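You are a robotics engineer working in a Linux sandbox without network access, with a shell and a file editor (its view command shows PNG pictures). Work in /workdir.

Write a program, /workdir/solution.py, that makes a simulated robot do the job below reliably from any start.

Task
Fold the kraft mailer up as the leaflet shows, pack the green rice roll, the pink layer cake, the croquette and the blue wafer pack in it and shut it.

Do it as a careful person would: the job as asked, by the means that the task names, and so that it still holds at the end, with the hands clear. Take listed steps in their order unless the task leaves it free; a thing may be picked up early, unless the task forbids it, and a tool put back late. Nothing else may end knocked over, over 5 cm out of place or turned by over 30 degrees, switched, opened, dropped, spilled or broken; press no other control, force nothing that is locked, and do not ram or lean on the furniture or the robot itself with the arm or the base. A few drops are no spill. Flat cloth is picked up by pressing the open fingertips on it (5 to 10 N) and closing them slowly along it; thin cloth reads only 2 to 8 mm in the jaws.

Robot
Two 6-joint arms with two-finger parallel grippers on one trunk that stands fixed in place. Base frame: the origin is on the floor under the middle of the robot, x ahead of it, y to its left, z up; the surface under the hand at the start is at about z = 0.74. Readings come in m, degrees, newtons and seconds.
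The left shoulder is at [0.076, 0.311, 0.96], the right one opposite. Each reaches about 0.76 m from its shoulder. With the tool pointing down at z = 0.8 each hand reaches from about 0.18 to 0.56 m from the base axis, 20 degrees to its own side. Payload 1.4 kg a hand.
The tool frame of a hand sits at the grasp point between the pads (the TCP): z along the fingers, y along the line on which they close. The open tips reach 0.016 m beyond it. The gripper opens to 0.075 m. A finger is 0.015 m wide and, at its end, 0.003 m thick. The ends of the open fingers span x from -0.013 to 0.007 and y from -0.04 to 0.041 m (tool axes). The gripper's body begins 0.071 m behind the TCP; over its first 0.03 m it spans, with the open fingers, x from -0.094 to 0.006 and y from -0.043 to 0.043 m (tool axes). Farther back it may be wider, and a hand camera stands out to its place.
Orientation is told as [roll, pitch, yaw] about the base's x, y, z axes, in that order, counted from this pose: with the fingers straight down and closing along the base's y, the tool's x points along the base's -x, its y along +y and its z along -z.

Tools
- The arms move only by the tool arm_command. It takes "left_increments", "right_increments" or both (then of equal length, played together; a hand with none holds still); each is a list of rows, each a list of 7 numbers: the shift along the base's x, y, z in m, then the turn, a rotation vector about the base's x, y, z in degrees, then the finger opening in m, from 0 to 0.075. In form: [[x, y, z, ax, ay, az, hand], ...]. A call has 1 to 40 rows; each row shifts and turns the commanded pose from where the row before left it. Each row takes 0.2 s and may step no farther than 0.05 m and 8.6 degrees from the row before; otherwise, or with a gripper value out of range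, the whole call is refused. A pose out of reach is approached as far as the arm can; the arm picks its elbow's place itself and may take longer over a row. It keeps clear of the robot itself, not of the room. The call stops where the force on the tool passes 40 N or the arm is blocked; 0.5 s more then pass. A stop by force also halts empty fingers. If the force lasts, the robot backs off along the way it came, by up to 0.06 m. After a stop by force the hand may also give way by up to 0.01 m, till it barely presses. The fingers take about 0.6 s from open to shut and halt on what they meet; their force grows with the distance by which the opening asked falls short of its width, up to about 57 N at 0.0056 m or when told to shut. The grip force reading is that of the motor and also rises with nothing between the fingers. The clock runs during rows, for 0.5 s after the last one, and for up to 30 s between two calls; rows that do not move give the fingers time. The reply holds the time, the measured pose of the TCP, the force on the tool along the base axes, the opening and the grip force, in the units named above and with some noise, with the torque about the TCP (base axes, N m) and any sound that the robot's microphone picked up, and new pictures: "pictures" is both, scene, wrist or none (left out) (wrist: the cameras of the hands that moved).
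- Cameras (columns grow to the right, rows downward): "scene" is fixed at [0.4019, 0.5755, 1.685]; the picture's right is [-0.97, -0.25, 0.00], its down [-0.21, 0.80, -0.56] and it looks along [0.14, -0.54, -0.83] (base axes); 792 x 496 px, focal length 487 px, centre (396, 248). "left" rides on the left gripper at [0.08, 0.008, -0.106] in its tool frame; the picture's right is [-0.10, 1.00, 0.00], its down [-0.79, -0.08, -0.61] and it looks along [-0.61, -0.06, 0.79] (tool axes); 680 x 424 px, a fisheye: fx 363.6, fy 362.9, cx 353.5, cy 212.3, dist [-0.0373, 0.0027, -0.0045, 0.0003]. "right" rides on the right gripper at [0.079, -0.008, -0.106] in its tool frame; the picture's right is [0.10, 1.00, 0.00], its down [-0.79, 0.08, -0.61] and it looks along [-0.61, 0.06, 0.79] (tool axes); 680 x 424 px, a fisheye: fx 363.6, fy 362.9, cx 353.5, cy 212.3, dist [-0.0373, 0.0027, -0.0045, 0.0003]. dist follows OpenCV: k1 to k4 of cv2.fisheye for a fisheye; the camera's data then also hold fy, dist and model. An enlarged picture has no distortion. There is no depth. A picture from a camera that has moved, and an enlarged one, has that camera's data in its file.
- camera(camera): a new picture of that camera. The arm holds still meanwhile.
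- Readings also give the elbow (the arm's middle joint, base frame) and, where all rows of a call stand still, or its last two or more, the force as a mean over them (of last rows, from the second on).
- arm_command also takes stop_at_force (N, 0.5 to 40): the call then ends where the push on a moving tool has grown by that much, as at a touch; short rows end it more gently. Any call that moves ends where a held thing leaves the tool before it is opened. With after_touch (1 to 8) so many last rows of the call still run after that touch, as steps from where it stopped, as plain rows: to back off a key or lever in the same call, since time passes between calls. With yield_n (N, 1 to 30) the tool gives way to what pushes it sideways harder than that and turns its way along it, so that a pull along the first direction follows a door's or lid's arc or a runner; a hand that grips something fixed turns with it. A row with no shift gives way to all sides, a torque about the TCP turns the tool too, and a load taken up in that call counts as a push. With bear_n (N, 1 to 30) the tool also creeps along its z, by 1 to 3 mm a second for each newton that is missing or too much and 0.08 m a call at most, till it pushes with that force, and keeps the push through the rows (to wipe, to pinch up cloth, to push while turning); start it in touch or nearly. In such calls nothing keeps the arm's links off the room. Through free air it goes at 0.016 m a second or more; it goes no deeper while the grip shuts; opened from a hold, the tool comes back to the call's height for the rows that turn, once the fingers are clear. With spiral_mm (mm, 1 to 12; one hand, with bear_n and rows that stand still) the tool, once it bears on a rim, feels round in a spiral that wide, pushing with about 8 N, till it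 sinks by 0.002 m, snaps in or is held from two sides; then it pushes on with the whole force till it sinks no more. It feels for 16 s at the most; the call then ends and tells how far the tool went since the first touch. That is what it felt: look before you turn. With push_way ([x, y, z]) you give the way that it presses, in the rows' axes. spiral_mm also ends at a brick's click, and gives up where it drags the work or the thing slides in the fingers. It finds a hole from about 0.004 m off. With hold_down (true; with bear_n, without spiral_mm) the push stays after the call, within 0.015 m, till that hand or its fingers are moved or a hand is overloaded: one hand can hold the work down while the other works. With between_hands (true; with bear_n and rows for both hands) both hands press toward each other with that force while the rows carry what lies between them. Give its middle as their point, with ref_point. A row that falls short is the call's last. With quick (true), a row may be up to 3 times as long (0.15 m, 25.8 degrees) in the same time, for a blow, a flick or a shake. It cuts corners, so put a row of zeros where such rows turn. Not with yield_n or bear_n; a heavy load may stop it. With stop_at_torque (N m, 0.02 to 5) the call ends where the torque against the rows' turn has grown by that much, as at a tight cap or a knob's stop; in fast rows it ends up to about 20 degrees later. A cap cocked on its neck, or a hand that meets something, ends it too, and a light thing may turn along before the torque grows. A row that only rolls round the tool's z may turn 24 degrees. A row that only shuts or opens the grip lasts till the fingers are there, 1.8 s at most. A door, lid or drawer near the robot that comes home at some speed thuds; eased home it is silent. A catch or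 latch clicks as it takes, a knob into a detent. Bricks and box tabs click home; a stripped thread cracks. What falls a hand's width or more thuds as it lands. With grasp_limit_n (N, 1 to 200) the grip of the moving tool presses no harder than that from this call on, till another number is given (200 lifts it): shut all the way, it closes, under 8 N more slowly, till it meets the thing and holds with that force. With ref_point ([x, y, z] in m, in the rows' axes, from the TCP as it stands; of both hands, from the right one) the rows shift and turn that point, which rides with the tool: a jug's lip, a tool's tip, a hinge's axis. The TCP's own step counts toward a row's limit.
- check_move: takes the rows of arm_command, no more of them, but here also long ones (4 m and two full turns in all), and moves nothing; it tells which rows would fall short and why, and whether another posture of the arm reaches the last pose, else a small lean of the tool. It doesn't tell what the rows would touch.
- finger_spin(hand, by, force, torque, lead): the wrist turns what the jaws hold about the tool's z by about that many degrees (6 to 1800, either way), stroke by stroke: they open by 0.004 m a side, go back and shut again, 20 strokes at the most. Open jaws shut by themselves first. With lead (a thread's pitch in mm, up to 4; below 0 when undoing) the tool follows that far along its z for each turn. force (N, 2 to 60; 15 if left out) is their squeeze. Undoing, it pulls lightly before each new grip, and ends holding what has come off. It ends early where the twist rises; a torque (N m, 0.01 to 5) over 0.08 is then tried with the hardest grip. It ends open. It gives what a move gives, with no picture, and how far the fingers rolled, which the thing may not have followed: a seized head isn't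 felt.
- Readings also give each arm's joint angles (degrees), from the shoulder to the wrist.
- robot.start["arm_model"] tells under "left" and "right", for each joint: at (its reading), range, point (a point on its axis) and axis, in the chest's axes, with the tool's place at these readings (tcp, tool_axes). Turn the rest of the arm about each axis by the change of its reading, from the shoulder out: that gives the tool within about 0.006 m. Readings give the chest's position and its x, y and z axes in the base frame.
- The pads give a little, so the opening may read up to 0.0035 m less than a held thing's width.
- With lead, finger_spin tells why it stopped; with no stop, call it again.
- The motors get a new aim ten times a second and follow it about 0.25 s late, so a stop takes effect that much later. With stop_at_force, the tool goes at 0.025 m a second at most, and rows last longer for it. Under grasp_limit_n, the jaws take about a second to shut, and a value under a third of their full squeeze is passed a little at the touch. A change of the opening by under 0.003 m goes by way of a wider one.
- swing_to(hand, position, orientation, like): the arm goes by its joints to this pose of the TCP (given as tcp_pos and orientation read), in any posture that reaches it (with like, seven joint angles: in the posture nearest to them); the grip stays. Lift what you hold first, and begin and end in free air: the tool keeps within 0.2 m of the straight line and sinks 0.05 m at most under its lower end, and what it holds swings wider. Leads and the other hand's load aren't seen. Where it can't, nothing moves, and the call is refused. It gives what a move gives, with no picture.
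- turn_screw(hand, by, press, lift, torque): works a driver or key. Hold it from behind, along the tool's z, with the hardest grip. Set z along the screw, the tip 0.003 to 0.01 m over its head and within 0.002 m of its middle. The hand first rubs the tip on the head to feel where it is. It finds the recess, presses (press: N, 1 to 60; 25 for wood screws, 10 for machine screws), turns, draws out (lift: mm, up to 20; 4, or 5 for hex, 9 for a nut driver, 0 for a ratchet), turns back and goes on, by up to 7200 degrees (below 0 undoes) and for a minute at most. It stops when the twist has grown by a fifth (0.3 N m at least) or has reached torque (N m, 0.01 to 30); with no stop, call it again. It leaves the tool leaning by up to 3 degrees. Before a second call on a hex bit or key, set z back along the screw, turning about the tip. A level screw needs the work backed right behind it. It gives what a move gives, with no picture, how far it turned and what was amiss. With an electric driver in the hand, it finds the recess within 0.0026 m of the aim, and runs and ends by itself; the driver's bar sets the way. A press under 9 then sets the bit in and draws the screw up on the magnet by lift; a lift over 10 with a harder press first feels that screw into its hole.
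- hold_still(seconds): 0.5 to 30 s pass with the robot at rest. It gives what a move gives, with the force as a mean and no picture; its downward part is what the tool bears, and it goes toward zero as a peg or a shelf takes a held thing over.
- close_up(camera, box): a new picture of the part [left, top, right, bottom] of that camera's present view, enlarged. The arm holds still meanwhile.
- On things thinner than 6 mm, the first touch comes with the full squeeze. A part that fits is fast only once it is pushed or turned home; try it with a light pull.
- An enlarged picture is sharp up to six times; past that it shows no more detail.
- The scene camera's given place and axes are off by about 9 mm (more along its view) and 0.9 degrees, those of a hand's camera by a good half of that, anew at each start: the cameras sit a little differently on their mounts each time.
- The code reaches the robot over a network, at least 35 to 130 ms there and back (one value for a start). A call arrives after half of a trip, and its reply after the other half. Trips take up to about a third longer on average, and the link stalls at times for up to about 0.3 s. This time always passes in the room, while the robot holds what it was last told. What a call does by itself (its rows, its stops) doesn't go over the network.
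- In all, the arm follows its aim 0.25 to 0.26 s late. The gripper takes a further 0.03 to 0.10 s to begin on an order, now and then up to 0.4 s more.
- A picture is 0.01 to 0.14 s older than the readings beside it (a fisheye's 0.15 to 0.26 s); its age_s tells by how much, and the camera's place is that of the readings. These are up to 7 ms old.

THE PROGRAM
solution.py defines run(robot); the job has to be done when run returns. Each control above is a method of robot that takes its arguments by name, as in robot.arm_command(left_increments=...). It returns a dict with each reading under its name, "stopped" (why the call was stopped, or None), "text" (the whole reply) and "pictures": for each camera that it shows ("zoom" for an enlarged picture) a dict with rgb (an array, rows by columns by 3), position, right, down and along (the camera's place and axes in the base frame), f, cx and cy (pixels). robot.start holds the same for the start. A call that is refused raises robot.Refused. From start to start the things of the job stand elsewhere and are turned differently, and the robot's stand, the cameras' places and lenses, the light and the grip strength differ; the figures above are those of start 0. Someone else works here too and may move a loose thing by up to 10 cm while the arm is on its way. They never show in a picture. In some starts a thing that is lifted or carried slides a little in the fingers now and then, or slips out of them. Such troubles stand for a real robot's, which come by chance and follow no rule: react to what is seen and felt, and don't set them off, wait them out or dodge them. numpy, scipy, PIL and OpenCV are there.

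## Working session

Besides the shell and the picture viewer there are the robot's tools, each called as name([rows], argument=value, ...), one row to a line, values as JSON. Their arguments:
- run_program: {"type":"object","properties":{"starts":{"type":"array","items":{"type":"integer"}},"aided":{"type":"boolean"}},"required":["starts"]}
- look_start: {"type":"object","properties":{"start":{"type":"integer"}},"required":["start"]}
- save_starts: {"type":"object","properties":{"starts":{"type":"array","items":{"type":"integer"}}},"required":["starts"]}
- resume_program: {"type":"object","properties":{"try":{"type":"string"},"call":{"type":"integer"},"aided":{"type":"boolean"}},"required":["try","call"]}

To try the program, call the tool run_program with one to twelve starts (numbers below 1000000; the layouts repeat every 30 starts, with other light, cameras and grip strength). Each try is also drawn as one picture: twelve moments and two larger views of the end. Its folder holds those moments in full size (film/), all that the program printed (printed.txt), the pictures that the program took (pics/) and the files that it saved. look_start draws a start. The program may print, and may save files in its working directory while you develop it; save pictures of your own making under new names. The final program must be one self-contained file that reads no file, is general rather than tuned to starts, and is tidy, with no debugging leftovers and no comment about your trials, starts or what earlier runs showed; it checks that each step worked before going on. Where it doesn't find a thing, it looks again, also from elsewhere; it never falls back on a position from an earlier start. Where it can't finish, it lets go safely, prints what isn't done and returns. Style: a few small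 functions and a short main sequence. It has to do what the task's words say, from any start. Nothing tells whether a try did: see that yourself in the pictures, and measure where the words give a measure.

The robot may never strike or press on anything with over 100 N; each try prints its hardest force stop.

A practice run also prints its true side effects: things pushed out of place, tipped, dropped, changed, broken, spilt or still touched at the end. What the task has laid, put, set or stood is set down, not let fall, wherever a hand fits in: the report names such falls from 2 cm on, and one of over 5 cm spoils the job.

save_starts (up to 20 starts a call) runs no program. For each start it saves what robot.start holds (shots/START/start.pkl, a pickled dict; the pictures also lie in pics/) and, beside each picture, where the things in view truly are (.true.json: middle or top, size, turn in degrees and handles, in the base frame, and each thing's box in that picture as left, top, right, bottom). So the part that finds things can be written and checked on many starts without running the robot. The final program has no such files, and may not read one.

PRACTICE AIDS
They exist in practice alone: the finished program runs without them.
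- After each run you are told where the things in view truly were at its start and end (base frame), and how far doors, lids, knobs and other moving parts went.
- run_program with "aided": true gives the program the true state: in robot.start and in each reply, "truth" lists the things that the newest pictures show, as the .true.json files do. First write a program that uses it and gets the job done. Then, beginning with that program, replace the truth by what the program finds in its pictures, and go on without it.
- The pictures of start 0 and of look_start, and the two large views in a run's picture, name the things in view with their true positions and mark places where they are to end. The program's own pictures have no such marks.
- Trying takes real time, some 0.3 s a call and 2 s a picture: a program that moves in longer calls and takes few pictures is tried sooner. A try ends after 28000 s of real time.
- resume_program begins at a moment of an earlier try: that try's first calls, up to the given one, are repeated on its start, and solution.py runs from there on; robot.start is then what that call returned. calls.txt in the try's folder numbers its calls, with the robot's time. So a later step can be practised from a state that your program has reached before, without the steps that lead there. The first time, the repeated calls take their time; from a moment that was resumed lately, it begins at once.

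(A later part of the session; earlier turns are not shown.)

```bash
cd /workdir; cat src/c_belief.py src/d_rig.py
```

```text
# ---------------------------------------------------------------- seeing

def warmth(rgb):
    """How much redder than blue each pixel is, and how bright."""
    image = cv2.GaussianBlur(rgb.astype(np.float32), (0, 0), 0.8)
    return (image[..., 0] - image[..., 2]) / (image[..., 0] + image[..., 2] + 40), image.mean(2)


def finger_apex(picture, guess, zoom=4, half=48):
    """The pixel at the very end of the dark finger near the guessed pixel, or None."""
    x0, y0 = int(guess[0] - half), int(guess[1] - half)
    grey = picture['rgb'][y0:y0 + 2 * half + 20, x0:x0 + 2 * half].astype(np.float32).max(2)
    grey = cv2.resize(cv2.GaussianBlur(grey, (0, 0), 0.6), None, fx=zoom, fy=zoom, interpolation=cv2.INTER_CUBIC)
    level = 0.6 * np.percentile(grey, 3) + 0.4 * np.percentile(grey, 70)
    for _ in range(2):
        dark = cv2.morphologyEx((grey < level).astype(np.uint8), cv2.MORPH_OPEN, np.ones((2 * zoom, 2 * zoom)))
        n, labels, stats, _ = cv2.connectedComponentsWithStats(dark)
        blobs = [k for k in range(1, n) if 6 * zoom < stats[k, 1] < len(grey) - 12 * zoom
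                 and stats[k, 1] + stats[k, 3] == len(grey)]
        if not blobs:
            return None
        ys, xs = np.nonzero(labels == max(blobs, key=lambda k: stats[k, 4]))
        top = ys.min()
        x = xs[ys < top + 3 * zoom].mean()
        beyond = grey[top - 6 * zoom:top - 3 * zoom, max(0, int(x) - 4 * zoom):int(x) + 4 * zoom]
        level = 0.5 * (grey[top + 6 * zoom, int(x)] + np.median(beyond))
    return np.array([x0 + (x + 0.5) / zoom, y0 + top / zoom])


class Belief:
    """One Kalman filter for the errors of both arms and all cameras, and for the mailer's place and creases.

    Each joint has a fixed error, one that drifts as it turns, and play that trails its last motion.
    A posture is an array of two rows: the joints' readings, and the side (-1 to 1) their play is on.
    """
    FIXED = {'left': slice(0, 6), 'right': slice(24, 30)}
    DRIFT = {'left': slice(6, 12), 'right': slice(30, 36)}
    PLAY = {'left': slice(12, 18), 'right': slice(36, 42)}
    MOUNT = {'left': slice(18, 24), 'right': slice(42, 48), 'scene': slice(48, 54)}
    CARD = slice(54, 57 + len(CREASES))
    DRIFT_SD = np.radians([0.5, 0.4, 0.4, 0.5, 0.5, 0.5])

    def __init__(self, chains):
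        self.chains = chains
        self.x = np.zeros(self.CARD.stop)
        sd = np.full(len(self.x), 1e-3)
        for hand in HANDS:
            sd[self.FIXED[hand]] = np.radians([1.0, 1.5, 1.5, 2.0, 2.0, 2.0])
            sd[self.DRIFT[hand]] = self.DRIFT_SD
            self.x[self.PLAY[hand]], sd[self.PLAY[hand]] = np.radians(0.2), np.radians(0.15)
            sd[self.MOUNT[hand]] = [0.005] * 3 + [0.009] * 3
        sd[self.MOUNT['scene']] = [0.01] * 3 + [0.014] * 3
        self.P = np.diag(sd ** 2)
        self.seen_from = {}

    def card(self, x=None):
        return Card((self.x if x is None else x)[self.CARD])

    def index(self, crease):
        return self.CARD.start + 3 + CREASES.index(crease)

    def loosen(self, mm, degrees):
        """The mailer may have been shifted and turned by about so much, and its creases may have eased a little."""
        k = np.arange(self.CARD.start, self.CARD.stop)
        self.P[k, k] += np.r_[mm / 1000, mm / 1000, np.radians([degrees] + [0.7] * len(CREASES))] ** 2

    def expect(self, crease, degrees, give):
        k = self.index(crease)
        self.x[k], self.P[k], self.P[:, k] = np.radians(degrees), 0.0, 0.0
        self.P[k, k] = np.radians(give) ** 2

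    def doubt(self, crease):
        return np.degrees(np.sqrt(self.P[self.index(crease), self.index(crease)]))

    def kept(self, hand, q):
        """How much of each joint's changing error still holds at q."""
        moved = np.abs(q - self.seen_from.get(hand, q))
        return np.exp(-0.5 * (moved / 0.9) ** 2 - moved / 6.0)

    def advance(self, hand, q):
        keep, k = 0.995 * self.kept(hand, q), self.DRIFT[hand]
        self.x[k] *= keep
        self.P[k] *= keep[:, None]
        self.P[:, k] *= keep
        self.P[k, k] += np.diag(self.DRIFT_SD ** 2 * (1 - keep ** 2))
        self.seen_from[hand] = q

    def joint_error(self, hand, posture, x=None):
        x = self.x if x is None else x
        return x[self.FIXED[hand]] + self.kept(hand, posture[0]) * x[self.DRIFT[hand]] - posture[1] * x[self.PLAY[hand]]

    def correction(self, hand, posture, x=None):
        """The rigid motion that takes the hand from where it is read to where it truly is."""
        p0, R0, _, _ = self.chains[hand].forward(posture[0])
        p1, R1, _, _ = self.chains[hand].forward(posture[0] + self.joint_error(hand, posture, x))
        R = R1 @ R0.T
        return R, p1 - R @ p0

    def camera(self, picture, x=None):
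        """The picture with its camera's true pose, and how that pose changes with the state."""
        x = self.x if x is None else x
        name, posture = picture['camera'], picture.get('posture')
        axes = np.array([picture['right'], picture['down'], picture['along']]).T
        mount = x[self.MOUNT[name]]
        position, axes = picture['position'] + axes @ mount[:3], axes @ turn(mount[3:])
        J = np.zeros((6, len(x)))
        if name in HANDS:
            R, t = self.correction(name, posture, x)
            position, axes = R @ position + t, R @ axes
            J[:, self.FIXED[name]] = J[:, self.DRIFT[name]] = self.chains[name].jacobian(posture[0], position)
            J[:, self.PLAY[name]] = -J[:, self.FIXED[name]] * posture[1]
        J[:, self.MOUNT[name]] = np.kron(np.eye(2), axes)
        return dict(picture, position=position, right=axes[:, 0], down=axes[:, 1], along=axes[:, 2]), J

    def calibrate_mount(self, picture, tcp, tool, opening):
        """Find the hand camera's place on the gripper from both fingertips in its picture."""
        k = self.MOUNT[picture['camera']]
        tips = tcp + np.array([[0.0055, s * (opening / 2 + 0.0016), 0.0155] for s in (-1, 1)]) @ tool.T
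        axes = np.array([picture['right'], picture['down'], picture['along']]).T

        def pixels(mount):
            right, down, along = (axes @ turn(mount[3:])).T
            return project(dict(picture, position=picture['position'] + axes @ mount[:3],
                                right=right, down=down, along=along), tips).ravel()

        found = [finger_apex(picture, guess) for guess in pixels(self.x[k]).reshape(2, 2)]
        if found[0] is None or found[1] is None:
            return False
        x, J = self.x, np.zeros((4, len(self.x)))
        for _ in range(3):
            J[:, k] = np.array([pixels(x[k] + d) - pixels(x[k]) for d in 1e-5 * np.eye(6)]).T / 1e-5
            surprise = np.ravel(found) - pixels(x[k]) + J @ (x - self.x)
            S = J @ self.P @ J.T + 0.4 ** 2 * np.eye(4)
            gain = self.P @ J.T @ np.linalg.inv(S)
            x = self.x + gain @ surprise
        if surprise @ np.linalg.solve(S, surprise) > 25:
            return False
        self.x, self.P = x, self.P - gain @ J @ self.P
        return True

    def outline(self, picture, x):
        """The mailer's outline in a picture: pixels, outward normals, and their rates of change with the state."""
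        cam, Jcam = self.camera(picture, x)
        card = self.card(x)
        points, out, faces = card.rim()
        sight = unit(points - cam['position'])
        away = unit(np.cross(sight, np.cross(out, faces)))
        away *= np.sign(np.sum(away * out, 1))[:, None]
        points = points + HALF_CARD * faces * np.sign(np.sum(away * faces, 1))[:, None]
        pixels = project(cam, points)
        height, width = picture['rgb'].shape[:2]
        keep = (np.abs(pixels - [width / 2, height / 2]) < [width / 2 - 3, height / 2 - 3]).all(1)
        keep &= sight @ cam['along'] > 0.3
        for gap in (0.001, 0.003):
            keep &= card.hit(cam['position'], unit(points + gap * away - cam['position']))[0] < 0
        points, pixels, away, panels = points[keep], pixels[keep], away[keep], RIM_PANEL[keep]
        rate = np.stack([project(cam, points + d) - pixels for d in 1e-5 * np.eye(3)], -1) / 1e-5
        along = unit(np.einsum('nij,nj->ni', rate, np.cross(out, faces)[keep]))
        normal = along[:, ::-1] * [1, -1]
        normal *= np.sign(np.einsum('ni,nij,nj->n', normal, rate, away))[:, None]
        G = np.einsum('ni,nij->nj', normal, rate)
        J = -np.hstack([G, np.cross(points - cam['position'], G)]) @ Jcam
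        J[:, self.CARD] = np.einsum('nkj,nj->nk', card.motion(points, panels), G)
        return pixels, normal, J, panels

    def update(self, picture):
        """Fit the state to the card's edges in a picture. Returns how many edge points agreed."""
        if picture['camera'] in HANDS:
            self.advance(picture['camera'], picture['posture'][0])
        warm, light = warmth(picture['rgb'])
        x, spread = self.x, self.P
        information = np.linalg.inv(self.P)
        for tolerance in (6.0, 4.0, 2.5, 1.5, 1.0, 0.8):
            pixels, normal, J, panels = self.outline(picture, x)
            if len(pixels) < 10:
                return 0
            reach = np.minimum(2.5 * np.sqrt(np.einsum('ni,ij,nj->n', J, spread, J)) + 2 * tolerance, 70)
            steps = np.arange(-int(reach.max()) - 5, int(reach.max()) + 5.5, 0.5)
            line = pixels[:, None] + steps[None, :, None] * normal[:, None]
            w, lit = sample(warm, line), sample(light, line) > 45
            edge = (w[:, 6:-10] - w[:, 10:-6]) * (lit[:, :-16] & lit[:, 16:] & (w[:, :-16] > 0.09) & (w[:, 16:] < 0.02))
            steps = steps[8:-8]
            edge *= np.abs(steps) <= reach[:, None]
            peak = (edge[:, 1:-1] >= edge[:, :-2]) & (edge[:, 1:-1] > edge[:, 2:]) & (edge[:, 1:-1] > 0.04)
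            nearest = np.where(peak, np.abs(steps[1:-1]), np.inf).argmin(1) + 1
            ok = peak.any(1)
            if ok.sum() < 10:
                return 0
            offset, Jk = steps[nearest][ok], J[ok]
            step = np.zeros_like(x)
            for scale in np.geomspace(max(np.median(np.abs(offset)), tolerance), tolerance, 6):
                weight = 1 / (1 + ((offset - Jk @ step) / scale) ** 2) ** 2 / (1.5 * scale) ** 2
                spread = np.linalg.inv(information + (Jk.T * weight) @ Jk)
                step = spread @ (Jk.T @ (weight * offset) - information @ (x - self.x))
            x = x + step
        self.x, self.P = x, (spread + spread.T) / 2
        self.trace = (pixels, pixels[ok] + offset[:, None] * normal[ok], np.abs(offset - Jk @ step) < 2)  #D
        return int(np.sum(np.abs(offset - Jk @ step) < 2))


# ---------------------------------------------------------------- moving

class Hand:
    """One arm's readings and the pose that it was last told."""
    LAG = np.radians([0.18, 0.45, 0.42, 0.35, 0.22, 0.22])
    STIFFNESS = np.array([80.0, 80.0, 80.0, 40.0, 12.0, 15.0])
    push = np.zeros(3)

    def __init__(self, name, belief, reply):
        self.name, self.belief, self.chain = name, belief, belief.chains[name]
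        self.sense = np.zeros(6)
        self.read(reply)
        self.told_opening = float(np.clip(self.opening, 0, 0.075))
        self.settle()

    def read(self, reply):
        self.q = np.radians(reply[self.name + '_joint angles'])[Chain.JOINTS]
        self.tcp = np.array(reply[self.name + '_tcp_pos'])
        self.tool = Rotation.from_euler('xyz', reply[self.name + '_orientation'], degrees=True).as_matrix() @ DOWN
        self.force = np.array(reply[self.name + '_wrist_force'])
        self.opening = reply[self.name + '_gripper_width']

    def settle(self):
        """Take it that the arm has been told to stay where it is."""
        self.told, self.push = (self.tcp, self.tool), np.zeros(3)
        self.aim = self.pose()
        self.aim_q = self.q + self.belief.joint_error(self.name, self.posture())

    def posture(self):
        return np.array([self.q, self.sense])

    def pose(self):
        """Where the point between the fingertips truly is, and the tool's axes."""
        R, t = self.belief.correction(self.name, self.posture())
        return R @ (self.tcp + TIP * self.tool[:, 2]) + t, R @ self.tool

    def reaches(self, tip, R, stretch=0.495):
        """Whether the arm takes this pose with some play left in its joints and the wrist no farther out than so."""
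        q, miss = self.chain.inverse(tip - TIP * R[:, 2], R, self.chain.zero)
        points = self.chain.forward(q)[2]
        spare = np.minimum(q - self.chain.limits[:, 0], self.chain.limits[:, 1] - q).min()
        return miss < 1e-3 and spare > 0.07 and np.linalg.norm(points[3] - points[1]) < stretch

    def within_reach(self, tip, R):
        """These axes, leaned towards the shoulder as far as the arm needs to reach tip with a bent elbow."""
        across = np.cross(UP, self.chain.points[1] - tip)
        leaned = (spin(across, lean) @ R for lean in range(0, 60, 3))
        return next((axes for axes in leaned if self.reaches(tip, axes, 0.475)), R)

    def steer(self, tip, R, push):
        """The TCP pose to ask for so that the fingertips truly come to tip and push there with a force."""
        q, miss = self.chain.inverse(tip - TIP * R[:, 2], R, self.aim_q)
        self.sense = np.clip(self.sense + (q - self.aim_q) / np.radians(0.25), -1, 1)
        self.aim, self.aim_q, self.miss, self.push = (tip, R), q, miss, push
        lean = push @ self.chain.jacobian(q, tip)[:3] / self.STIFFNESS
        q = q - self.belief.joint_error(self.name, np.array([q, self.sense])) + self.sense * self.LAG + lean
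        return self.chain.forward(np.clip(q, *self.chain.limits.T))[:2]


class Rig:
    """The robot, moved by where its fingertips are truly to go."""
    clicks = 0

    def __init__(self, robot):
        self.robot = robot
        start = robot.start
        self.belief = Belief({h: Chain(start['arm_model'][h], np.array(start['chest position'])) for h in HANDS})
        self.hands = {h: Hand(h, self.belief, start) for h in HANDS}

    def take(self, reply):
        for hand in self.hands.values():
            hand.read(reply)
        self.reply = reply
        self.clicks += sum(line.count('click') for line in reply['text'].split('\n') if line.startswith('heard'))
        return reply

    def picture(self, camera):
        picture = dict(self.robot.camera(camera=camera)['pictures'][camera], camera=camera)
        if camera in HANDS:
            picture['posture'] = self.hands[camera].posture()
        return picture

    def move(self, paths, speed=0.03, turning=7.5, rest=0, **options):
        """Lead each named hand through its list of (tip, axes, opening); None keeps what it had.

        The lists are played together. speed and turning are the most for one row.
        """
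        rows = {name: [] for name in paths}
        for k in range(max(len(path) for path in paths.values())):
            legs, count = {}, 1
            for name, path in paths.items():
                hand = self.hands[name]
                tip, R, opening, push = (*path[min(k, len(path) - 1)], np.zeros(3))[:4]
                tip, R = hand.aim[0] if tip is None else tip, hand.aim[1] if R is None else R
                opening = hand.told_opening if opening is None else opening
                swing = rotvec(R @ hand.aim[1].T)
                shift = tip - TIP * R[:, 2] - hand.aim[0] + TIP * hand.aim[1][:, 2]
                count = max(count, np.linalg.norm(shift) / speed, np.degrees(np.linalg.norm(swing)) / turning,
                            np.linalg.norm(push - hand.push) / 5.0)
                legs[name] = (*hand.aim, hand.told_opening, hand.push, tip, swing, opening, push)
            count = int(np.ceil(count - 1e-6))
            for name, (tip0, R0, opening0, push0, tip, swing, opening, push) in legs.items():
                hand = self.hands[name]
                for s in np.arange(1, count + 1) / count:
                    p, R = hand.steer(tip0 + s * (tip - tip0), turn(s * swing) @ R0, push0 + s * (push - push0))
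                    shift, angle = p - hand.told[0], np.degrees(rotvec(R @ hand.told[1].T))
                    cut = min(1.0, 0.049 / (np.linalg.norm(shift) + 1e-9), 8.5 / (np.linalg.norm(angle) + 1e-9))
                    hand.told = (hand.told[0] + cut * shift, turn(np.radians(cut * angle)) @ hand.told[1])
                    hand.told_opening = float(np.clip(opening0 + s * (opening - opening0), 0, 0.075))
                    rows[name].append([*map(float, cut * shift), *map(float, cut * angle), hand.told_opening])
        for name in paths:
            rows[name] += [[0.0] * 6 + [self.hands[name].told_opening]] * rest
        for first in range(0, len(next(iter(rows.values()))), 40):
            chunk = {name + '_increments': rows[name][first:first + 40] for name in paths}
            reply = self.take(self.robot.arm_command(**chunk, pictures='none', **options))
            if reply['stopped'] or 'out of reach' in reply['text']:
                for name in HANDS if reply['stopped'] else paths:
                    self.hands[name].settle()
                return False
        return True

    def travel(self, goals):
        """Go straight through free air to a (tip, axes, opening) each, turning the way that the joints allow."""
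        paths = {}
        for name, (tip, R, opening) in goals.items():
            hand = self.hands[name]
            q = hand.chain.inverse(tip - TIP * R[:, 2], R, hand.chain.zero)[0]
            count = 1 + int(np.abs(q - hand.aim_q).max() / np.radians(60))
            paths[name] = [(hand.aim[0] + s * (tip - hand.aim[0]), hand.chain.forward(hand.aim_q + s * (q - hand.aim_q))[1],
                            opening) for s in np.arange(1, count) / count] + [(tip, R, opening)]
        return self.move(paths, speed=0.045)

    def look(self, *cameras, mm=2.0):
        """Bring the belief up to date with new pictures, and return the mailer as it now is."""
        self.belief.loosen(mm, mm / 2)
        for camera in cameras:
            self.belief.update(self.picture(camera))
        return self.belief.card()

    def park(self, *names):
        """Raise hands beside the mailer, with their cameras on it."""
        y = self.belief.card().origin[1]
        self.travel({name: (np.array([0.36, y + SIDE[name] * 0.25, 0.95]), tool_axes(UP, SIDE[name] * LEFT), 0.075)
                     for name in names})

    def press_on(self, name, point, axes, force):
        """Set a hand's shut fingertips down on a point and keep them pressing there."""
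        self.travel({name: (point + UP * 0.1, axes, 0.0)})
        self.move({name: [(point + UP * 0.012, None, None)]}, speed=0.045)
        self.move({name: [(point - UP * 0.006, None, None)]}, speed=0.004)
        self.move({name: [(point, None, None, -force * UP)]})

    def lift_off(self, name, height=0.1):
        tip = self.hands[name].pose()[0]
        self.move({name: [(tip, None, None), (tip + UP * height, None, None)]}, speed=0.04)

    def riding(self, name, panel):
        """A function that gives, for any state of the mailer, the hand's pose if it keeps its place on a panel."""
        card, k, (tip, axes) = self.belief.card(), NAMES.index(panel), self.hands[name].aim
        tip, axes = (tip - card.t[k]) @ card.R[k], card.R[k].T @ axes
        return lambda card: (card.R[k] @ tip + card.t[k], card.R[k] @ axes, 0.0)
```

```bash
cd /workdir; cat src/e_find.py src/f_flat.py src/g_walls.py
```

```text
# ---------------------------------------------------------------- finding things

CELL = 0.004
GRID = np.stack(np.meshgrid(np.arange(0.1, 0.85, CELL), np.arange(-0.72, 0.66, CELL), TABLE, indexing='ij'), -1)[:, :, 0]


def from_above(cam, image, z=TABLE):
    """A picture laid out on the grid of the table, zero where it does not reach."""
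    points = GRID + UP * (z - TABLE)
    return sample(image, project(cam, points)) * (unit(points - cam['position']) @ cam['along'] > 0.4)


def blank_rings():
    """A band just inside and one just outside the flat blank's outline, centred on the base panel."""
    size = int(0.32 / CELL)
    mask = np.zeros((2 * size + 1, 2 * size + 1), np.uint8)
    for _, _, _, outline in PANELS.values():
        cv2.fillPoly(mask, [np.round(np.array(outline)[:, ::-1] / 1000 / CELL + size).astype(np.int32)], 1)
    disc = cv2.getStructuringElement(cv2.MORPH_ELLIPSE, (11, 11))
    return (mask - cv2.erode(mask, disc)).astype(np.float32), (cv2.dilate(mask, disc) - mask).astype(np.float32)


def find_blank(belief, pictures):
    """The place at which the flat blank best fits all pictures, and how well (0 to 1 for each picture)."""
    maps = []
    for picture in pictures:
        cam, (warm, light) = belief.camera(picture)[0], warmth(picture['rgb'])
        maps.append([from_above(cam, (test & (light > 50)).astype(np.float32)) for test in (warm > 0.09, warm < -0.01)])
    rings, best = blank_rings(), (0.0, None)
    size = len(rings[0])
    for yaw in range(-180, 180, 4):
        warp = cv2.getRotationMatrix2D((size // 2, size // 2), yaw, 1.0)
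        inner, outer = (cv2.warpAffine(ring, warp, (size, size)) / ring.sum() for ring in rings)
        total = 0.0
        for kraft, blue in maps:
            fit = (cv2.filter2D(kraft, -1, inner - 0.5 * outer, borderType=cv2.BORDER_CONSTANT)
                   + cv2.filter2D(blue, -1, outer - inner, borderType=cv2.BORDER_CONSTANT)) / 2
            total = total + cv2.dilate(fit, np.ones((7, 7))) + 0.2 * fit
        if total.max() > best[0]:
            best = (total.max(), [*GRID[np.unravel_index(total.argmax(), total.shape)][:2], np.radians(yaw)])
    return best[1], best[0] / 1.2 / len(pictures)


def free_table(belief, pictures):
    """The x of the table's near edge, and the y at which the room round the blank ends to the right and left."""
    card = belief.card()
    flat = np.clip(((GRID - card.origin) @ card.axes)[..., :2] * 2000 + 600, 0, 1199).astype(int)
    blank = (PANEL_MAP[flat[..., 1], flat[..., 0]] >= 0).astype(np.uint8)
    near, around = (cv2.dilate(blank, np.ones((n, n))) > 0 for n in (7, 21))
    table, taken = np.zeros(blank.shape, bool), np.zeros(blank.shape, np.uint8)
    for picture in pictures:
        cam = belief.camera(picture)[0]
        warm, light = (from_above(cam, image) for image in warmth(picture['rgb']))
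        bare = around & ~near & (warm < -0.01) & (light > 70)
        if bare.sum() > 50:
            lit = light > 0.65 * np.median(light[bare])
            table |= lit & (warm < 0.6 * np.median(warm[bare]))
            taken |= lit & (warm > 0.4 * np.median(warm[bare])) & ~near
    x, y = GRID[..., 0], GRID[..., 1]
    rows = cv2.erode((table & (np.abs(y) < 0.45)).astype(np.uint8), np.ones((7, 7))).sum(1) > 10
    edge = x[rows.argmax(), 0] - 3 * CELL
    taken = (cv2.morphologyEx(taken, cv2.MORPH_OPEN, np.ones((4, 4))) > 0) & (x > edge + 0.03) & (x < 0.62)
    middle = card.at(*HUB, 0)[1]
    return edge, y[taken & (y < middle)].max(initial=-0.4), y[taken & (y > middle)].min(initial=0.4)


# ---------------------------------------------------------------- the flat blank

def survey(rig, middle, calibrate=False):
    """Look at the flat blank from above with both hands and the scene camera."""
    rig.move({name: [(np.array([0.38, 0.5 * middle + side * 0.27, 0.97]), tool_axes(UP, side * LEFT), 0.075)]
              for name, side in SIDE.items()}, speed=0.045, rest=1)
    pictures = [rig.picture(camera) for camera in (*HANDS, 'scene')]
    belief = rig.belief
    for picture, hand in zip(pictures, rig.hands.values()):
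        if calibrate:
            belief.calibrate_mount(picture, hand.tcp, hand.tool, hand.opening)
    place, fit = find_blank(belief, pictures)
    belief.x[belief.CARD][:3] = place
    belief.loosen(12, 3)
    for picture in pictures:
        belief.update(picture)
    log('survey', fit)  #D
    return pictures


def drag(rig, shift, angle, force=10.0):
    """Press on the blank with both hands, and slide and turn it under them."""
    hub = rig.belief.card().at(*HUB, 1.6)
    shift, angle = shift / 0.72, angle / 0.66
    above, landing, slide = {}, {}, {}
    for name, side in SIDE.items():
        way = np.array([hub + s * shift + spin(UP, (s - 0.5) * angle) @ LEFT * side * 0.085
                        for s in np.linspace(0, 1, 5)])
        way = np.vstack([way, way[-1] + 0.016 * unit(way[-1] - way[-2])])
        axes = [rig.hands[name].within_reach(p, tool_axes(leaning(side * LEFT, 10), -AHEAD)) for p in way]
        above[name] = [(way[0] + UP * z, axes[0], 0.0) for z in (0.05, 0.012)]
        landing[name] = [(way[0] - UP * 0.006, None, None)]
        slide[name] = [(way[0], None, None, -force * UP)] + [
            (p, R, None, force * (0.42 * ahead - UP)) for p, R, ahead in zip(way, axes, unit(np.gradient(way, axis=0)))]
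    rig.move(above, speed=0.045)
    rig.move(landing, speed=0.004)
    rig.move(slide, speed=0.015)
    rig.move({name: [(hand.pose()[0], None, None), (hand.pose()[0] + UP * 0.05, None, None)]
              for name, hand in rig.hands.items()})


def lay_out(rig):
    """Bring the blank between the trays, with its front wall to the right and its lid to the left."""
    edge, right, left = free_table(rig.belief, survey(rig, 0.0, calibrate=True))
    middle = rig.middle = (max(right, min(left - 0.6, -0.3)) + min(left, max(right + 0.6, 0.3))) / 2
    log('table', round(edge, 3), round(right, 3), round(left, 3), round(middle, 3))  #D
    for _ in range(12):
        card = rig.belief.card()
        angle = wrap(-card.yaw)
        shift = np.array([max(0.38, edge + 0.1), middle - 0.03 * (abs(angle) < 50), TABLE]) - card.at(*HUB, 0)
        log('off', 1000 * shift, round(angle, 1))  #D
        if abs(angle) < 7 and np.linalg.norm(shift) < 0.02:
            return
        most = 50 if np.linalg.norm(shift) < 0.06 else 15
        drag(rig, shift * min(1.0, 0.09 / np.linalg.norm(shift)), np.clip(angle, -most, most))
        survey(rig, middle)
    raise Failed('the blank could not be slid into place')


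# ---------------------------------------------------------------- front and back wall

class Hinge:
    """Places and directions about a crease whose flap points `out` when flat and `up` when folded square."""

    def __init__(self, point, out, up=UP):
        self.point, self.out, self.up = point, out, up

    def way(self, degrees):
        return self.out * np.cos(np.radians(degrees)) + self.up * np.sin(np.radians(degrees))

    def at(self, degrees, lever, behind=0.0):
        """The place so many mm from the crease along a flap at this angle, and so many behind the flap."""
        return self.point + (lever * self.way(degrees) + behind * self.way(degrees - 90)) / 1000


def scoop(rig, name, hinge, length, angle):
    """Catch the edge of a flap that lies flat with one finger's pad, and raise the flap by an angle."""
    hand, gap, force = rig.hands[name], 0.04, 10.0

    def pad(point, lean, push=np.zeros(3)):
        axes = tool_axes(leaning(hinge.out, lean), np.cross(UP, hinge.out) * SIDE[name])
        return point - hinge.way(-lean) * gap / 2, axes, gap, push

    def beside(off, z, forward=0.0, down=0.0):
        return pad(hinge.at(0, length + off, -z), 5, -forward * hinge.out - down * UP)

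    rig.move({name: [beside(12, 80), beside(12, 12)]}, speed=0.045)
    for _ in range(8):
        rig.move({name: [beside(8, 10), beside(8, 5), beside(8, 1), beside(8, -1, 0, 2), beside(6, -1, 2, 4),
                         beside(2, -1, 4, 4), beside(-2, -1, 5, 4), beside(-2, -1, 7, 4), beside(0, -1, force, 4)]})
        before = hand.pose()[0]
        rig.move({name: [beside(0, 4, force), beside(0, 9, force)]})
        flown = (before - hand.pose()[0]) @ hinge.out
        log('scoop', round(1000 * flown))  #D
        if flown < 0.01:
            break
    first = np.degrees(10 / length)
    rig.move({name: [pad(hinge.at(first, length), 35, -force * hinge.out)]
              + [pad(hinge.at(a, length - 15), 38, hinge.way(a + 90) * 150 / length - 2 * hinge.out)
                 for a in np.linspace(2 * first, angle, 5)]}, speed=0.02)
    rig.move({name: [pad(hinge.at(angle - 15, length - 15), 38), pad(hinge.at(angle - 20, length + 25), 38)]})


def sweep(rig, name, hinge, stations):
    """Push a wall round its crease with the shut fingers, through stations of angle, lever and lean."""
    path = []
    for a, b in zip(stations, stations[1:]):
        for angle, lever, lean in np.linspace(a, b, 2 + int(abs(b[0] - a[0]) / 10))[bool(path):]:
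            axes = tool_axes(leaning(hinge.out, lean), np.cross(UP, hinge.out) * SIDE[name])
            push = hinge.way(angle + 90) * np.interp(angle, [20, 60, 135], [0, 130, 190]) / lever
            path.append((hinge.at(angle, lever, 3), axes, 0.0, push))
    rig.move({name: path}, speed=0.025)


class Hold:
    """One hand's pinch on a panel, by which it bends that panel's creases and holds or moves the whole box.

    The point and the directions of the wrist and of the hand camera are given in the flat blank.
    """

    def __init__(self, rig, name, panel, point, wrist, camera, clear=70):
        self.rig, self.name, self.panel, self.clear = rig, name, panel, clear
        self.point, self.wrist, self.camera = np.r_[point, 0.0][:3], unit([*wrist, 0]), unit([*camera, 0])

    def pose(self, card, off=0.0):
        R = card.R[NAMES.index(self.panel)]
        return card.on(self.panel, *(self.point + off * self.wrist)), tool_axes(R @ self.wrist, R @ self.camera)

    def take(self):
        card = self.rig.belief.card()
        self.rig.travel({self.name: (*self.pose(card, self.clear), 0.04)})
        self.rig.move({self.name: [(*self.pose(card), 0.04)]}, speed=0.02)
        self.shut()

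    def shut(self):
        self.rig.move({self.name: [(None, None, 0.02), (None, None, 0.01), (None, None, 0.0)]}, rest=2)

    def lead(self, end, lift=0.0, force=3.0):
        """Move the hand as its panel moves when the mailer goes over to another state."""
        belief, pose = self.rig.belief, self.rig.riding(self.name, self.panel)
        path = [(*pose(Card(state)), -force * UP) for state in np.linspace(belief.x[belief.CARD], end, 7)]
        lifted = [(tip + UP * lift, axes, 0.0) for tip, axes, _, _ in path] if lift else path[1:-1]
        self.rig.move({self.name: lifted + path[-1:]}, speed=0.02, turning=6)

    def bend(self, angles, force=3.0):
        belief = self.rig.belief
        end = belief.x.copy()
        end[[belief.index(crease) for crease in angles]] = np.radians(list(angles.values()))
        self.lead(end[belief.CARD], force=force)
        for crease, angle in angles.items():
            belief.expect(crease, angle, 3)
        belief.loosen(3, 1.5)

    def carry(self, x, y, yaw):
        belief = self.rig.belief
        end = belief.x[belief.CARD].copy()
        end[:3] = x, y, end[2] + np.radians(wrap(yaw - np.degrees(end[2])))
        self.lead(end, lift=0.012)
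        belief.x[belief.CARD] = end
        belief.loosen(5, 3)

    def roll(self, degrees, force=3.0):
        """Tip the box by so much about its edge on this hand's side."""
        card = self.rig.belief.card()
        (tip, axes), edge = self.rig.hands[self.name].aim, card.at(-SIDE[self.name] * 92, 0, 0)
        R = spin(card.way(0, -SIDE[self.name]), degrees)
        self.rig.move({self.name: [(edge + R @ (tip - edge), R @ axes, 0.0, -force * UP)]}, turning=4)

    def release(self):
        tip, axes = self.rig.hands[self.name].aim
        self.rig.move({self.name: [(None, None, width) for width in (0.004, 0.008, 0.014, 0.022, 0.03)]
                       + [(tip - (self.clear + 10) / 1000 * axes[:, 2], None, None)]})
        self.rig.belief.loosen(3, 1.5)


def front_hold(rig, name):
    u = -SIDE[name]
    return Hold(rig, name, 'front', (u * 66, -100), (u * 0.47, -1), (u, 0))


def flatten_front(rig, name, force):
    """With the outer finger of the hand that pinches it, press the front wall nearly flat and let it rise again."""
    card, gap = rig.belief.card(), 0.04
    hinge = Hinge(card.at(-SIDE[name] * 66, -58, 0.8), card.way(0, -1))
    axes = tool_axes(slanted(card, name, 27, 25), card.way(-SIDE[name], 0))
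    across = axes[:, 1] * np.sign(axes[:, 1] @ card.way(0, 1)) * gap / 2

    def pad(angle, push):
        return hinge.at(angle, 48, 2) + across, axes, gap, push * hinge.way(angle + 90)

    rig.move({name: [pad(88, 0), pad(100, 2), pad(115, 3), pad(130, 4), pad(145, 8), pad(155, force - 2), pad(163, force)]},
             speed=0.015, rest=1)
    peek(rig, name)  #D
    rig.move({name: [pad(145, 4), pad(130, 0), pad(115, 0), pad(100, 0), pad(90, 0), pad(80, 0), pad(70, 0)]})
    rig.belief.expect('front', 88, 6)
    for side in 'LR':
        rig.belief.expect('front ear ' + side, -28, 12)
    rig.belief.loosen(3, 1.5)


def lift_flap(rig, name, crease, u, length, angle, least):
    """Scoop up the front or back wall until it stays raised by at least so much."""
    for _ in range(4):
        card, v = rig.look(name), PANELS[crease][2][1]
        scoop(rig, name, Hinge(card.at(u, v * 58, 0.8), card.way(0, v)), length, angle)
        rig.belief.expect(crease, least, 12)
        if rig.look(name).angle[crease] > least:
            return
    raise Failed(f'the {crease} wall could not be lifted off the table')


def crease_front(rig):
    """While the left hand holds the base down, the right one lifts the front wall off the table."""
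    card = rig.belief.card()
    rig.press_on('left', card.at(30, 15, 1.6), tool_axes(leaning(card.way(0, 1), 45), card.way(-1, 0)), 20)
    lift_flap(rig, 'right', 'front', 30, 61, 74, 25)
    rig.move({'right': [(card.at(30, -130, 90), None, None)]})
    rig.lift_off('left')


def raise_back(rig):
    """While the right hand holds the base down, the left one bends the back wall well past upright."""
    card = rig.belief.card()
    rig.travel({'left': (card.at(0, 300, 90), tool_axes(leaning(card.way(0, 1), 5), card.way(-1, 0)), 0.04)})
    rig.press_on('right', card.at(0, -28, 1.6), tool_axes(leaning(card.way(0, -1), 45), card.way(-1, 0)), 20)
    lift_flap(rig, 'left', 'back', 0, 232.7, 60, 10)
    card = rig.belief.card()
    sweep(rig, 'left', Hinge(card.at(0, 58, 0.8), card.way(0, 1)),
          [(25, 260, 55), (8, 255, 55), (10, 210, 55), (55, 210, 55), (70, 170, 55), (75, 45, 50), (120, 45, 30),
           (170, 45, 20)])
    peek(rig, 'left')  #D
    sweep(rig, 'left', Hinge(card.at(0, 58, 0.8), card.way(0, 1)), [(170, 45, 20), (70, 45, 35), (55, 80, 45)])
    for crease, angle in (('back', 78), ('lid', 0), ('back ear L', -6), ('back ear R', -6)):
        rig.belief.expect(crease, angle, 6)
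    rig.move({'left': [(card.at(0, 200, 120), None, None)]}, speed=0.045)
    rig.travel({'left': (card.at(-60, 400, 240), tool_axes(UP, LEFT), 0.075)})
    rig.lift_off('right', 0.05)
    if rig.look('left', 'right').angle['back'] < 55:
        raise Failed('the back wall did not stay up')


def turn_round(rig):
    """Hand the mailer on by its front wall from right to left, so that this wall faces the robot."""
    hold = Hold(rig, 'right', 'front', (40, -100), (0, -1), (-1, 0))
    hold.take()
    hold.bend({'front': 105})
    hold.bend({'front': 90})
    hold.carry(0.44, rig.middle, -75)
    rig.look('left')
    hold.release()
    rig.belief.expect('front', 55, 10)
    rig.look('right', 'left')
    rig.park('right')
    hold = front_hold(rig, 'left')
    hold.take()
    hold.bend({'front': 90})
    hold.carry(0.42, rig.middle, -90)
    rig.belief.expect('back', 72, 6)
    if abs(wrap(rig.look('right').yaw + 90)) > 12:
        raise Failed('the mailer could not be turned round')


def raise_front(rig):
    """Bend the front wall so far that it stands upright by itself; the left hand then holds it again."""
    card, hold = rig.belief.card(), front_hold(rig, 'left')
    rig.press_on('right', card.at(60, 18, 1.6), tool_axes(slanted(card, 'right', 30, 0), card.way(1, 0)), 15)
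    for force in (17, 20, 24):
        flatten_front(rig, 'left', force)
        card = rig.look('left')
        rig.move({'left': [(*hold.pose(card), 0.04)]})
        hold.shut()
        hold.bend({'front': 90})
        if card.angle['front'] > 83:
            break
    rig.lift_off('right')
    rig.park('right')
```

```bash
cd /workdir; cat src/h_sides.py src/i_pack.py
```

```text
# ---------------------------------------------------------------- ears and side walls

LETTER = {'left': 'L', 'right': 'R'}


def slanted(card, name, outward, forward):
    """The direction that leans from the vertical to the hand's own side and to the box's front by these angles."""
    return unit(UP + np.tan(np.radians(outward)) * card.way(-SIDE[name], 0) + np.tan(np.radians(forward)) * card.way(0, -1))


def fold_ear(rig, name, wall, most=168):
    """Sweep the ear on this hand's side of the front or back wall round, nearly flat against that wall."""
    card, back = rig.belief.card(), wall == 'back'
    own, ear = card.way(-SIDE[name], 0), f'{wall} ear {LETTER[name]}'
    hinge = Hinge(card.on(wall, -SIDE[name] * 89.4, 84 if back else -84), own, card.R[NAMES.index(wall)][:, 2])
    axes = tool_axes(slanted(card, name, *((42, 22) if back else (25, -8))), own + 0.45 * back * card.way(0, 1))
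    first = card.angle[ear]
    rig.move({name: [(hinge.at(first, 110, 12) + UP * 0.06, axes, 0.0), (hinge.at(first, 85, 12), None, None),
                     (hinge.at(first, 42, 10), None, None)]}, speed=0.04)
    rig.move({name: [(hinge.at(a, 40, 5) - UP * np.interp(a, [70, 130], [0, 0.012 * back]), None, None, 2.5 * hinge.way(a + 90))
                     for a in np.linspace(first, most, 11)[1:]]}, speed=0.02)
    peek(rig, name)  #D
    rig.move({name: [(hinge.at(a, 40, 5), None, None) for a in range(most - 20, 45, -20)]
              + [(hinge.at(30, 90) + UP * 0.05, None, None)]})
    rig.belief.expect(ear, 85, 10)


def side_path(card, name):
    """The open hand's way round a side wall: its inner finger raises the flap and rolls the inner wall down."""
    own, front, u = card.way(-SIDE[name], 0), card.way(0, -1), -SIDE[name]
    foot, top = Hinge(card.at(u * 91.7, -15, 0.8), own), Hinge(card.at(u * 88.5, -15, 62.8), UP, -own)

    def pose(hinge, angle, lever, outward, forward, gap, force):
        axes = spin(np.cross(UP, own), outward) @ tool_axes(leaning(front, forward), front)
        across = axes[:, 1] * np.sign(axes[:, 1] @ own)
        return hinge.at(angle, lever, 2) + across * gap / 2000, axes, gap / 1000, force * hinge.way(angle + 90)

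    return [pose(foot, 8, 145, 35, 0, 0, 0), pose(foot, 7, 105, 40, 0, 0, 0), pose(foot, 30, 110, 45, 5, 0, 1),
            pose(foot, 50, 113, 45, 10, 0, 1), pose(foot, 70, 114, 35, 20, 25, 1), pose(foot, 90, 114, 25, 25, 50, 1),
            pose(top, 30, 52, 25, 25, 55, 2), pose(top, 60, 52, 25, 25, 60, 2), pose(top, 90, 52, 25, 25, 62, 2),
            pose(top, 120, 52, 18, 25, 55, 2), pose(top, 150, 52, 8, 25, 34, 1), pose(top, 175, 50, 0, 25, 14, 0)]


def roll_side(rig, name, holder):
    """Raise the side wall on this hand's side, roll its inner wall down and press its tabs home."""
    belief, hand, L = rig.belief, rig.hands[name], LETTER[name]
    path = side_path(belief.card(), name)
    rig.move({name: [(path[0][0] + UP * 0.08, *path[0][1:3]), path[0]]}, speed=0.04)
    holder.roll(9)
    rig.move({name: [path[1]]})
    holder.roll(-9, 8)
    rig.clicks = 0
    rig.move({name: path[2:]}, speed=0.015)
    for crease in ('outer ', 'top ', 'inner '):
        belief.expect(crease + L, 90, 0.5)
    belief.loosen(4, 1.5)
    tip = path[-1][0]
    for squeeze, push in ((28, 13), (40, 16), (40, 20), (55, 24)):
        rig.move({name: [(tip, None, 0.0)]}, grasp_limit_n=squeeze, rest=2)
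        if hand.opening < 0.009:
            rig.move({name: [(tip, None, 0.0)]}, grasp_limit_n=0.75 * push, rest=1)
            rig.move({name: [(tip - UP * 0.003, None, 0.0, -push * UP)]}, rest=2)
        peek(rig, name, hand.opening, rig.clicks)  #D
        if rig.clicks >= 2:
            rig.move({name: [(tip, None, 0.0)]}, grasp_limit_n=200, rest=2)
            return
    raise Failed(f'the tabs of the {name} wall did not click home')


def side_hold(rig, name):
    u = -SIDE[name]
    return Hold(rig, name, 'outer ' + LETTER[name], (u * 124, -12, 2.5), (u, -0.55), (0, -1))


def ear_hold(rig):
    return Hold(rig, 'left', 'back ear L', (-127, 88), (-1.07, 1), (-1, -1))


def fold_ears(rig, name):
    """Fold in both ears on one hand's side while the other hand holds the front wall."""
    rig.look(name)
    for wall in ('back', 'front'):
        for _ in range(3):
            fold_ear(rig, name, wall)
            rig.belief.expect('back', 65, 8)
            if rig.look(name).angle[f'{wall} ear {LETTER[name]}'] > 68:
                break
        else:
            raise Failed(f'the {name} {wall} ear did not stay folded')


def right_ears(rig):
    fold_ears(rig, 'right')
    front_hold(rig, 'left').release()
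    rig.belief.expect('front', 89, 5)
    rig.park('left')


def left_ears(rig):
    rig.look('left', 'right')
    front_hold(rig, 'right').take()
    front_hold(rig, 'right').bend({'front': 90})
    fold_ears(rig, 'left')


def right_wall(rig):
    """While the left hand holds the back wall upright by its ear, the right one rolls its side wall."""
    hold = ear_hold(rig)
    hold.take()
    hold.bend({'back': 90, 'back ear L': 90}, force=8)
    front_hold(rig, 'right').release()
    rig.belief.expect('front', 89, 5)
    rig.park('right')
    rig.look('right')
    roll_side(rig, 'right', hold)
    hold.release()
    rig.belief.expect('back', 88, 3)
    rig.park('left')


def left_wall(rig):
    """While the right hand holds the finished side wall, the left one rolls the other."""
    rig.look('left')
    roll_side(rig, 'left', side_hold(rig, 'right'))
    for name in HANDS:
        side_hold(rig, name).release()
    rig.park(*HANDS)
    rig.look(*HANDS, 'scene')


# ---------------------------------------------------------------- packing

class Snack:
    """A snack's hand, hue and least colour strength, size, the shape of its coloured part, and its place in the box."""

    def __init__(self, name, hand, hue, strength, size, corner, foot, slot):
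        self.name, self.hand, self.hue, self.strength, self.slot = name, hand, hue, strength, slot
        self.size = np.array(size) / 1000
        ball = unit(np.array([p for p in np.ndindex(3, 3, 3) if p != (1, 1, 1)]) - 1) * corner / 1000
        core = np.array(list(np.ndindex(2, 2, 2))) * 2 - 1
        self.shape = (core[:, None] * (self.size / 2 - corner / 1000) + ball).reshape(-1, 3)
        self.shape[:, 2] = np.maximum(self.shape[:, 2], foot / 1000 - self.size[2] / 2)

    def patches(self, picture):
        """The convex outlines of the patches of this snack's colour."""
        log = np.log(cv2.GaussianBlur(picture['rgb'].astype(np.float32), (0, 0), 0.8) + 8)
        colour = ((log[..., 0] - log[..., 1]) + 1j * (log[..., 2] - log[..., 1])) * np.exp(-1j * np.radians(self.hue))
        least = max(self.strength, np.percentile(colour.real, 90) + 0.1)
        mask = (colour.real > least) & (np.abs(colour.imag) < 0.4 * colour.real) & (log.max(2) > 3.6)
        mask = (cv2.blur(mask.astype(np.float32), (3, 3)) > 0.4).astype(np.uint8)
        near = int(0.016 * picture['f'] / max(picture['position'][2] - TABLE, 0.1))
        count, groups = cv2.connectedComponents(cv2.dilate(mask, np.ones((near, near))))
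        patches = [np.argwhere((groups == k) & (mask > 0))[:, ::-1] for k in range(1, count)]
        return [cv2.convexHull(np.ascontiguousarray(p, np.int32))[:, 0] + 0.5 for p in patches if len(p) > 25]

    def find(self, belief, picture, z=TABLE + 0.0135):
        """The snack's middle, the yaw of its length, and how well its patch fits (0 to 1); None if it is not seen."""
        cam, best = belief.camera(picture)[0], None

        def footprint(pixels):
            m = cv2.moments(cv2.convexHull((1000 * on_plane(cam, pixels, z)[:, :2]).astype(np.float32)))
            spread = np.sqrt(np.abs(np.linalg.eigvalsh([[m['mu20'], m['mu11']], [m['mu11'], m['mu02']]])) / max(m['m00'], 1))
            return (np.array([m['m10'], m['m01'], 0.0]) / max(m['m00'], 1) / 1000 + UP * z,
                    np.degrees(np.arctan2(2 * m['mu11'], m['mu20'] - m['mu02'])) / 2, spread + 1e-3)

        for patch in self.patches(picture):
            seen = middle, yaw, _ = footprint(patch)
            if not (0.12 < middle[0] < 0.85 and abs(middle[1]) < 0.75):
                continue
            for _ in range(6):
                drawn = footprint(project(cam, middle + self.shape @ spin(UP, yaw).T))
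                middle, yaw = middle + seen[0] - drawn[0], yaw + np.clip(wrap(2 * (seen[1] - drawn[1])) / 2, -15, 15)
            fit = np.prod(np.minimum(seen[2] / drawn[2], drawn[2] / seen[2]))
            if fit > 0.35 and (best is None or fit > best[2]):
                best = middle, yaw, fit
        return best


SNACKS = [Snack('green rice roll', 'left', -114, 0.35, (66, 28, 21), 8, 0, (-41, 29)),
          Snack('blue wafer pack', 'right', 124, 0.26, (59, 32, 18), 3, 0, (30, 28)),
          Snack('pink layer cake', 'left', 16, 0.38, (54, 32, 20), 1, 12, (-44, -17)),
          Snack('croquette', 'right', -64, 0.62, (66, 27, 21), 10, 0, (27, -18))]


def spot(rig, snack, *cameras):
    """The best sight of a snack in new pictures of these cameras, or None."""
    sights = [snack.find(rig.belief, rig.picture(camera)) for camera in cameras]
    return max([sight for sight in sights if sight], key=lambda sight: sight[2], default=None)


def search(rig, snack):
    """Look for a snack from several places until it is seen."""
    side = SIDE[snack.hand]
    for x, y, camera in ((0.38, 0.38, -AHEAD), (0.36, 0.25, side * LEFT), (0.34, 0.45, side * LEFT - AHEAD),
                         (0.34, 0.3, -side * LEFT - AHEAD), (0.45, 0.3, -AHEAD)):
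        rig.travel({snack.hand: (np.array([x, side * y, 0.98]), tool_axes(UP, camera), 0.0)})
        sight = spot(rig, snack, snack.hand)
        if not sight or sight[2] < 0.6:
            sight = max([s for s in (sight, spot(rig, snack, 'scene')) if s], key=lambda s: s[2], default=None)
        if sight:
            return sight
    raise Failed(f'the {snack.name} was not found')


def grip_axes(hand, tip, yaw):
    """The most upright way of the hand to span a snack that lies at this yaw, with its lean; None if out of reach."""
    home = unit((hand.chain.points[1] - tip) * [1, 1, 0])
    for lean, tilt, twist in ((0, 0, 0), (0, 6, 0), (12, 6, 0), (24, 8, 0), (24, 10, 10), (34, 10, 10)):
        for way in sorted((spin(UP, yaw + half) @ AHEAD for half in (0, 180)), key=lambda way: -way @ home):
            way = spin(UP, np.clip(np.degrees(np.arcsin(np.cross(way, home)[2])), -twist, twist)) @ way
            across = np.cross(UP, way)
            axes = spin(way, -tilt * np.sign(across @ home)) @ tool_axes(leaning(way, lean), way)
            if all(hand.reaches(tip + UP * z, axes) for z in (0.0, 0.06)):
                return axes
    return None


def lower(rig, name, tip, slack):
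    """Go gently down to a point. Returns whether the fingertips got to within so much of its height."""
    rig.move({name: [(tip, None, None)]}, speed=0.007)
    return rig.hands[name].pose()[0][2] < tip[2] + slack


def holds(rig, snack):
    return 0.014 < rig.hands[snack.hand].opening < snack.size[1] + 0.008


def pick(rig, snack, sight):
    """Close in on a snack, looking on the way, and take it. Returns whether the hand holds it."""
    name, height = snack.hand, 0.06
    for _ in range(6):
        tip = sight[0] * [1, 1, 0] + UP * (TABLE + 0.007)
        axes = grip_axes(rig.hands[name], tip, sight[1])
        if axes is None:
            coax(rig, snack, sight)
            return False
        rig.travel({name: (tip + UP * height, axes, 0.062)})
        before, sight = sight, spot(rig, snack, name)
        log('pick', snack.name, height, sight and (sight[0] * 1000, round(sight[1]), round(sight[2], 2)), rig.robot.seen.get(snack.name, {}).get('centre'), rig.robot.seen.get(snack.name, {}).get('yaw'))  #D
        if not sight:
            return False
        if np.linalg.norm(sight[0] - before[0]) > 0.009 or abs(wrap(2 * (sight[1] - before[1]))) > 16:
            rig.move({name: [(tip + UP * 0.06, None, None)]})
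            height = 0.06
        elif height > 0.03:
            height = 0.026
        else:
            tip[:2] = sight[0][:2]
            if lower(rig, name, tip, 0.009):
                rig.move({name: [(None, None, 0.0)]}, grasp_limit_n=14, rest=2)
            rig.move({name: [(tip + UP * 0.05, None, None)]}, speed=0.012)
            return holds(rig, snack)
    return False


def place(rig, snack):
    """Carry a snack to its place in the box and set it down there. Returns whether it was still held by then."""
    name, hand, belief, (u, v) = snack.hand, rig.hands[snack.hand], rig.belief, snack.slot
    lean, forward = min(np.degrees(np.arcsin(-hand.aim[1][2, 0])), 22), 21 * (v > 0)
    shy = v - 0.3 * forward

    def pose(u, v, z):
        card = belief.card()
        return card.at(u, v, z), tool_axes(slanted(card, name, lean, forward), card.way(-SIDE[name], 0)), 0.0

    rig.travel({name: pose(-SIDE[name] * 200, -20, 95)})
    for _ in range(4):
        if not holds(rig, snack):
            return False
        rig.move({name: [pose(u, -10, 95)]})
        picture = rig.picture(name)
        belief.loosen(8, 4)
        n = belief.update(picture)
        tip = hand.pose()[0]
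        sight = snack.find(belief, picture, tip[2] + 0.0065)
        off = np.clip(1000 * (sight[0] - tip) @ belief.card().axes[:, 0], -20, 20) if sight else 0.0
        log('held', snack.name, n, round(hand.opening, 4), sight and (belief.card().local(sight[0]) - belief.card().local(tip), round(sight[1]), round(sight[2], 2)))  #D
        rig.move({name: [pose(u - off, shy, 80)]})
        if lower(rig, name, pose(u - off, shy, 46)[0], 0.009) and lower(rig, name, pose(u - off, v, 5)[0], 0.01):
            held, width = holds(rig, snack), hand.opening
            rig.move({name: [(None, None, width + more) for more in (0.0, 0.004, 0.008, 0.01)]}, grasp_limit_n=200, rest=1)
            rig.move({name: [(pose(u - off, v - 0.6 * forward, 40)[0], None, None), (pose(u, -15, 100)[0], None, None)]}, speed=0.02)
            return held
    raise Failed(f'the {snack.name} would not go down into the box')


def coax(rig, snack, sight):
    """Draw a snack that lies beyond the hand's grasp nearer, with the fingertips on its top."""
    name, hand = snack.hand, rig.hands[snack.hand]
    home = unit((hand.chain.points[1] - sight[0]) * [1, 1, 0])
    top = sight[0] + UP * snack.size[2] / 2
    axes = hand.within_reach(top + UP * 0.04, tool_axes(UP, SIDE[name] * np.cross(home, UP) + 0.3 * home))
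    rig.travel({name: (top + UP * 0.04, axes, 0.0)})
    sight = spot(rig, snack, name) or sight
    way = spin(UP, sight[1]) @ AHEAD
    top = sight[0] + UP * snack.size[2] / 2 + way * np.sign(way @ home) * 0.012
    rig.move({name: [(top + UP * 0.015, None, None)]})
    lower(rig, name, top - UP * 0.004, 1.0)
    rig.move({name: [(top, None, None, -4 * UP), (top + home * 0.05, None, None, 2 * home - 4 * UP)]}, speed=0.01)
    rig.lift_off(name, 0.06)


def packed(rig, snack):
    """Whether the hand above the box sees the snack lie in it, clear of where the wings and the tuck go."""
    picture = rig.picture(snack.hand)
    rig.belief.loosen(5, 3)
    rig.belief.update(picture)
    sight = snack.find(rig.belief, picture, TABLE + 0.012)
    log('packed', snack.name, sight and (rig.belief.card().local(sight[0]), round(sight[1]), round(sight[2], 2)))  #D
    return bool(sight) and (np.abs(rig.belief.card().local(sight[0])[:2]) < [56, 44]).all()


def pack(rig):
    for snack in SNACKS:
        for _ in range(7):
            if pick(rig, snack, search(rig, snack)) and place(rig, snack) and packed(rig, snack):
                break
        else:
            raise Failed(f'the {snack.name} could not be packed')
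        rig.park(snack.hand)
```

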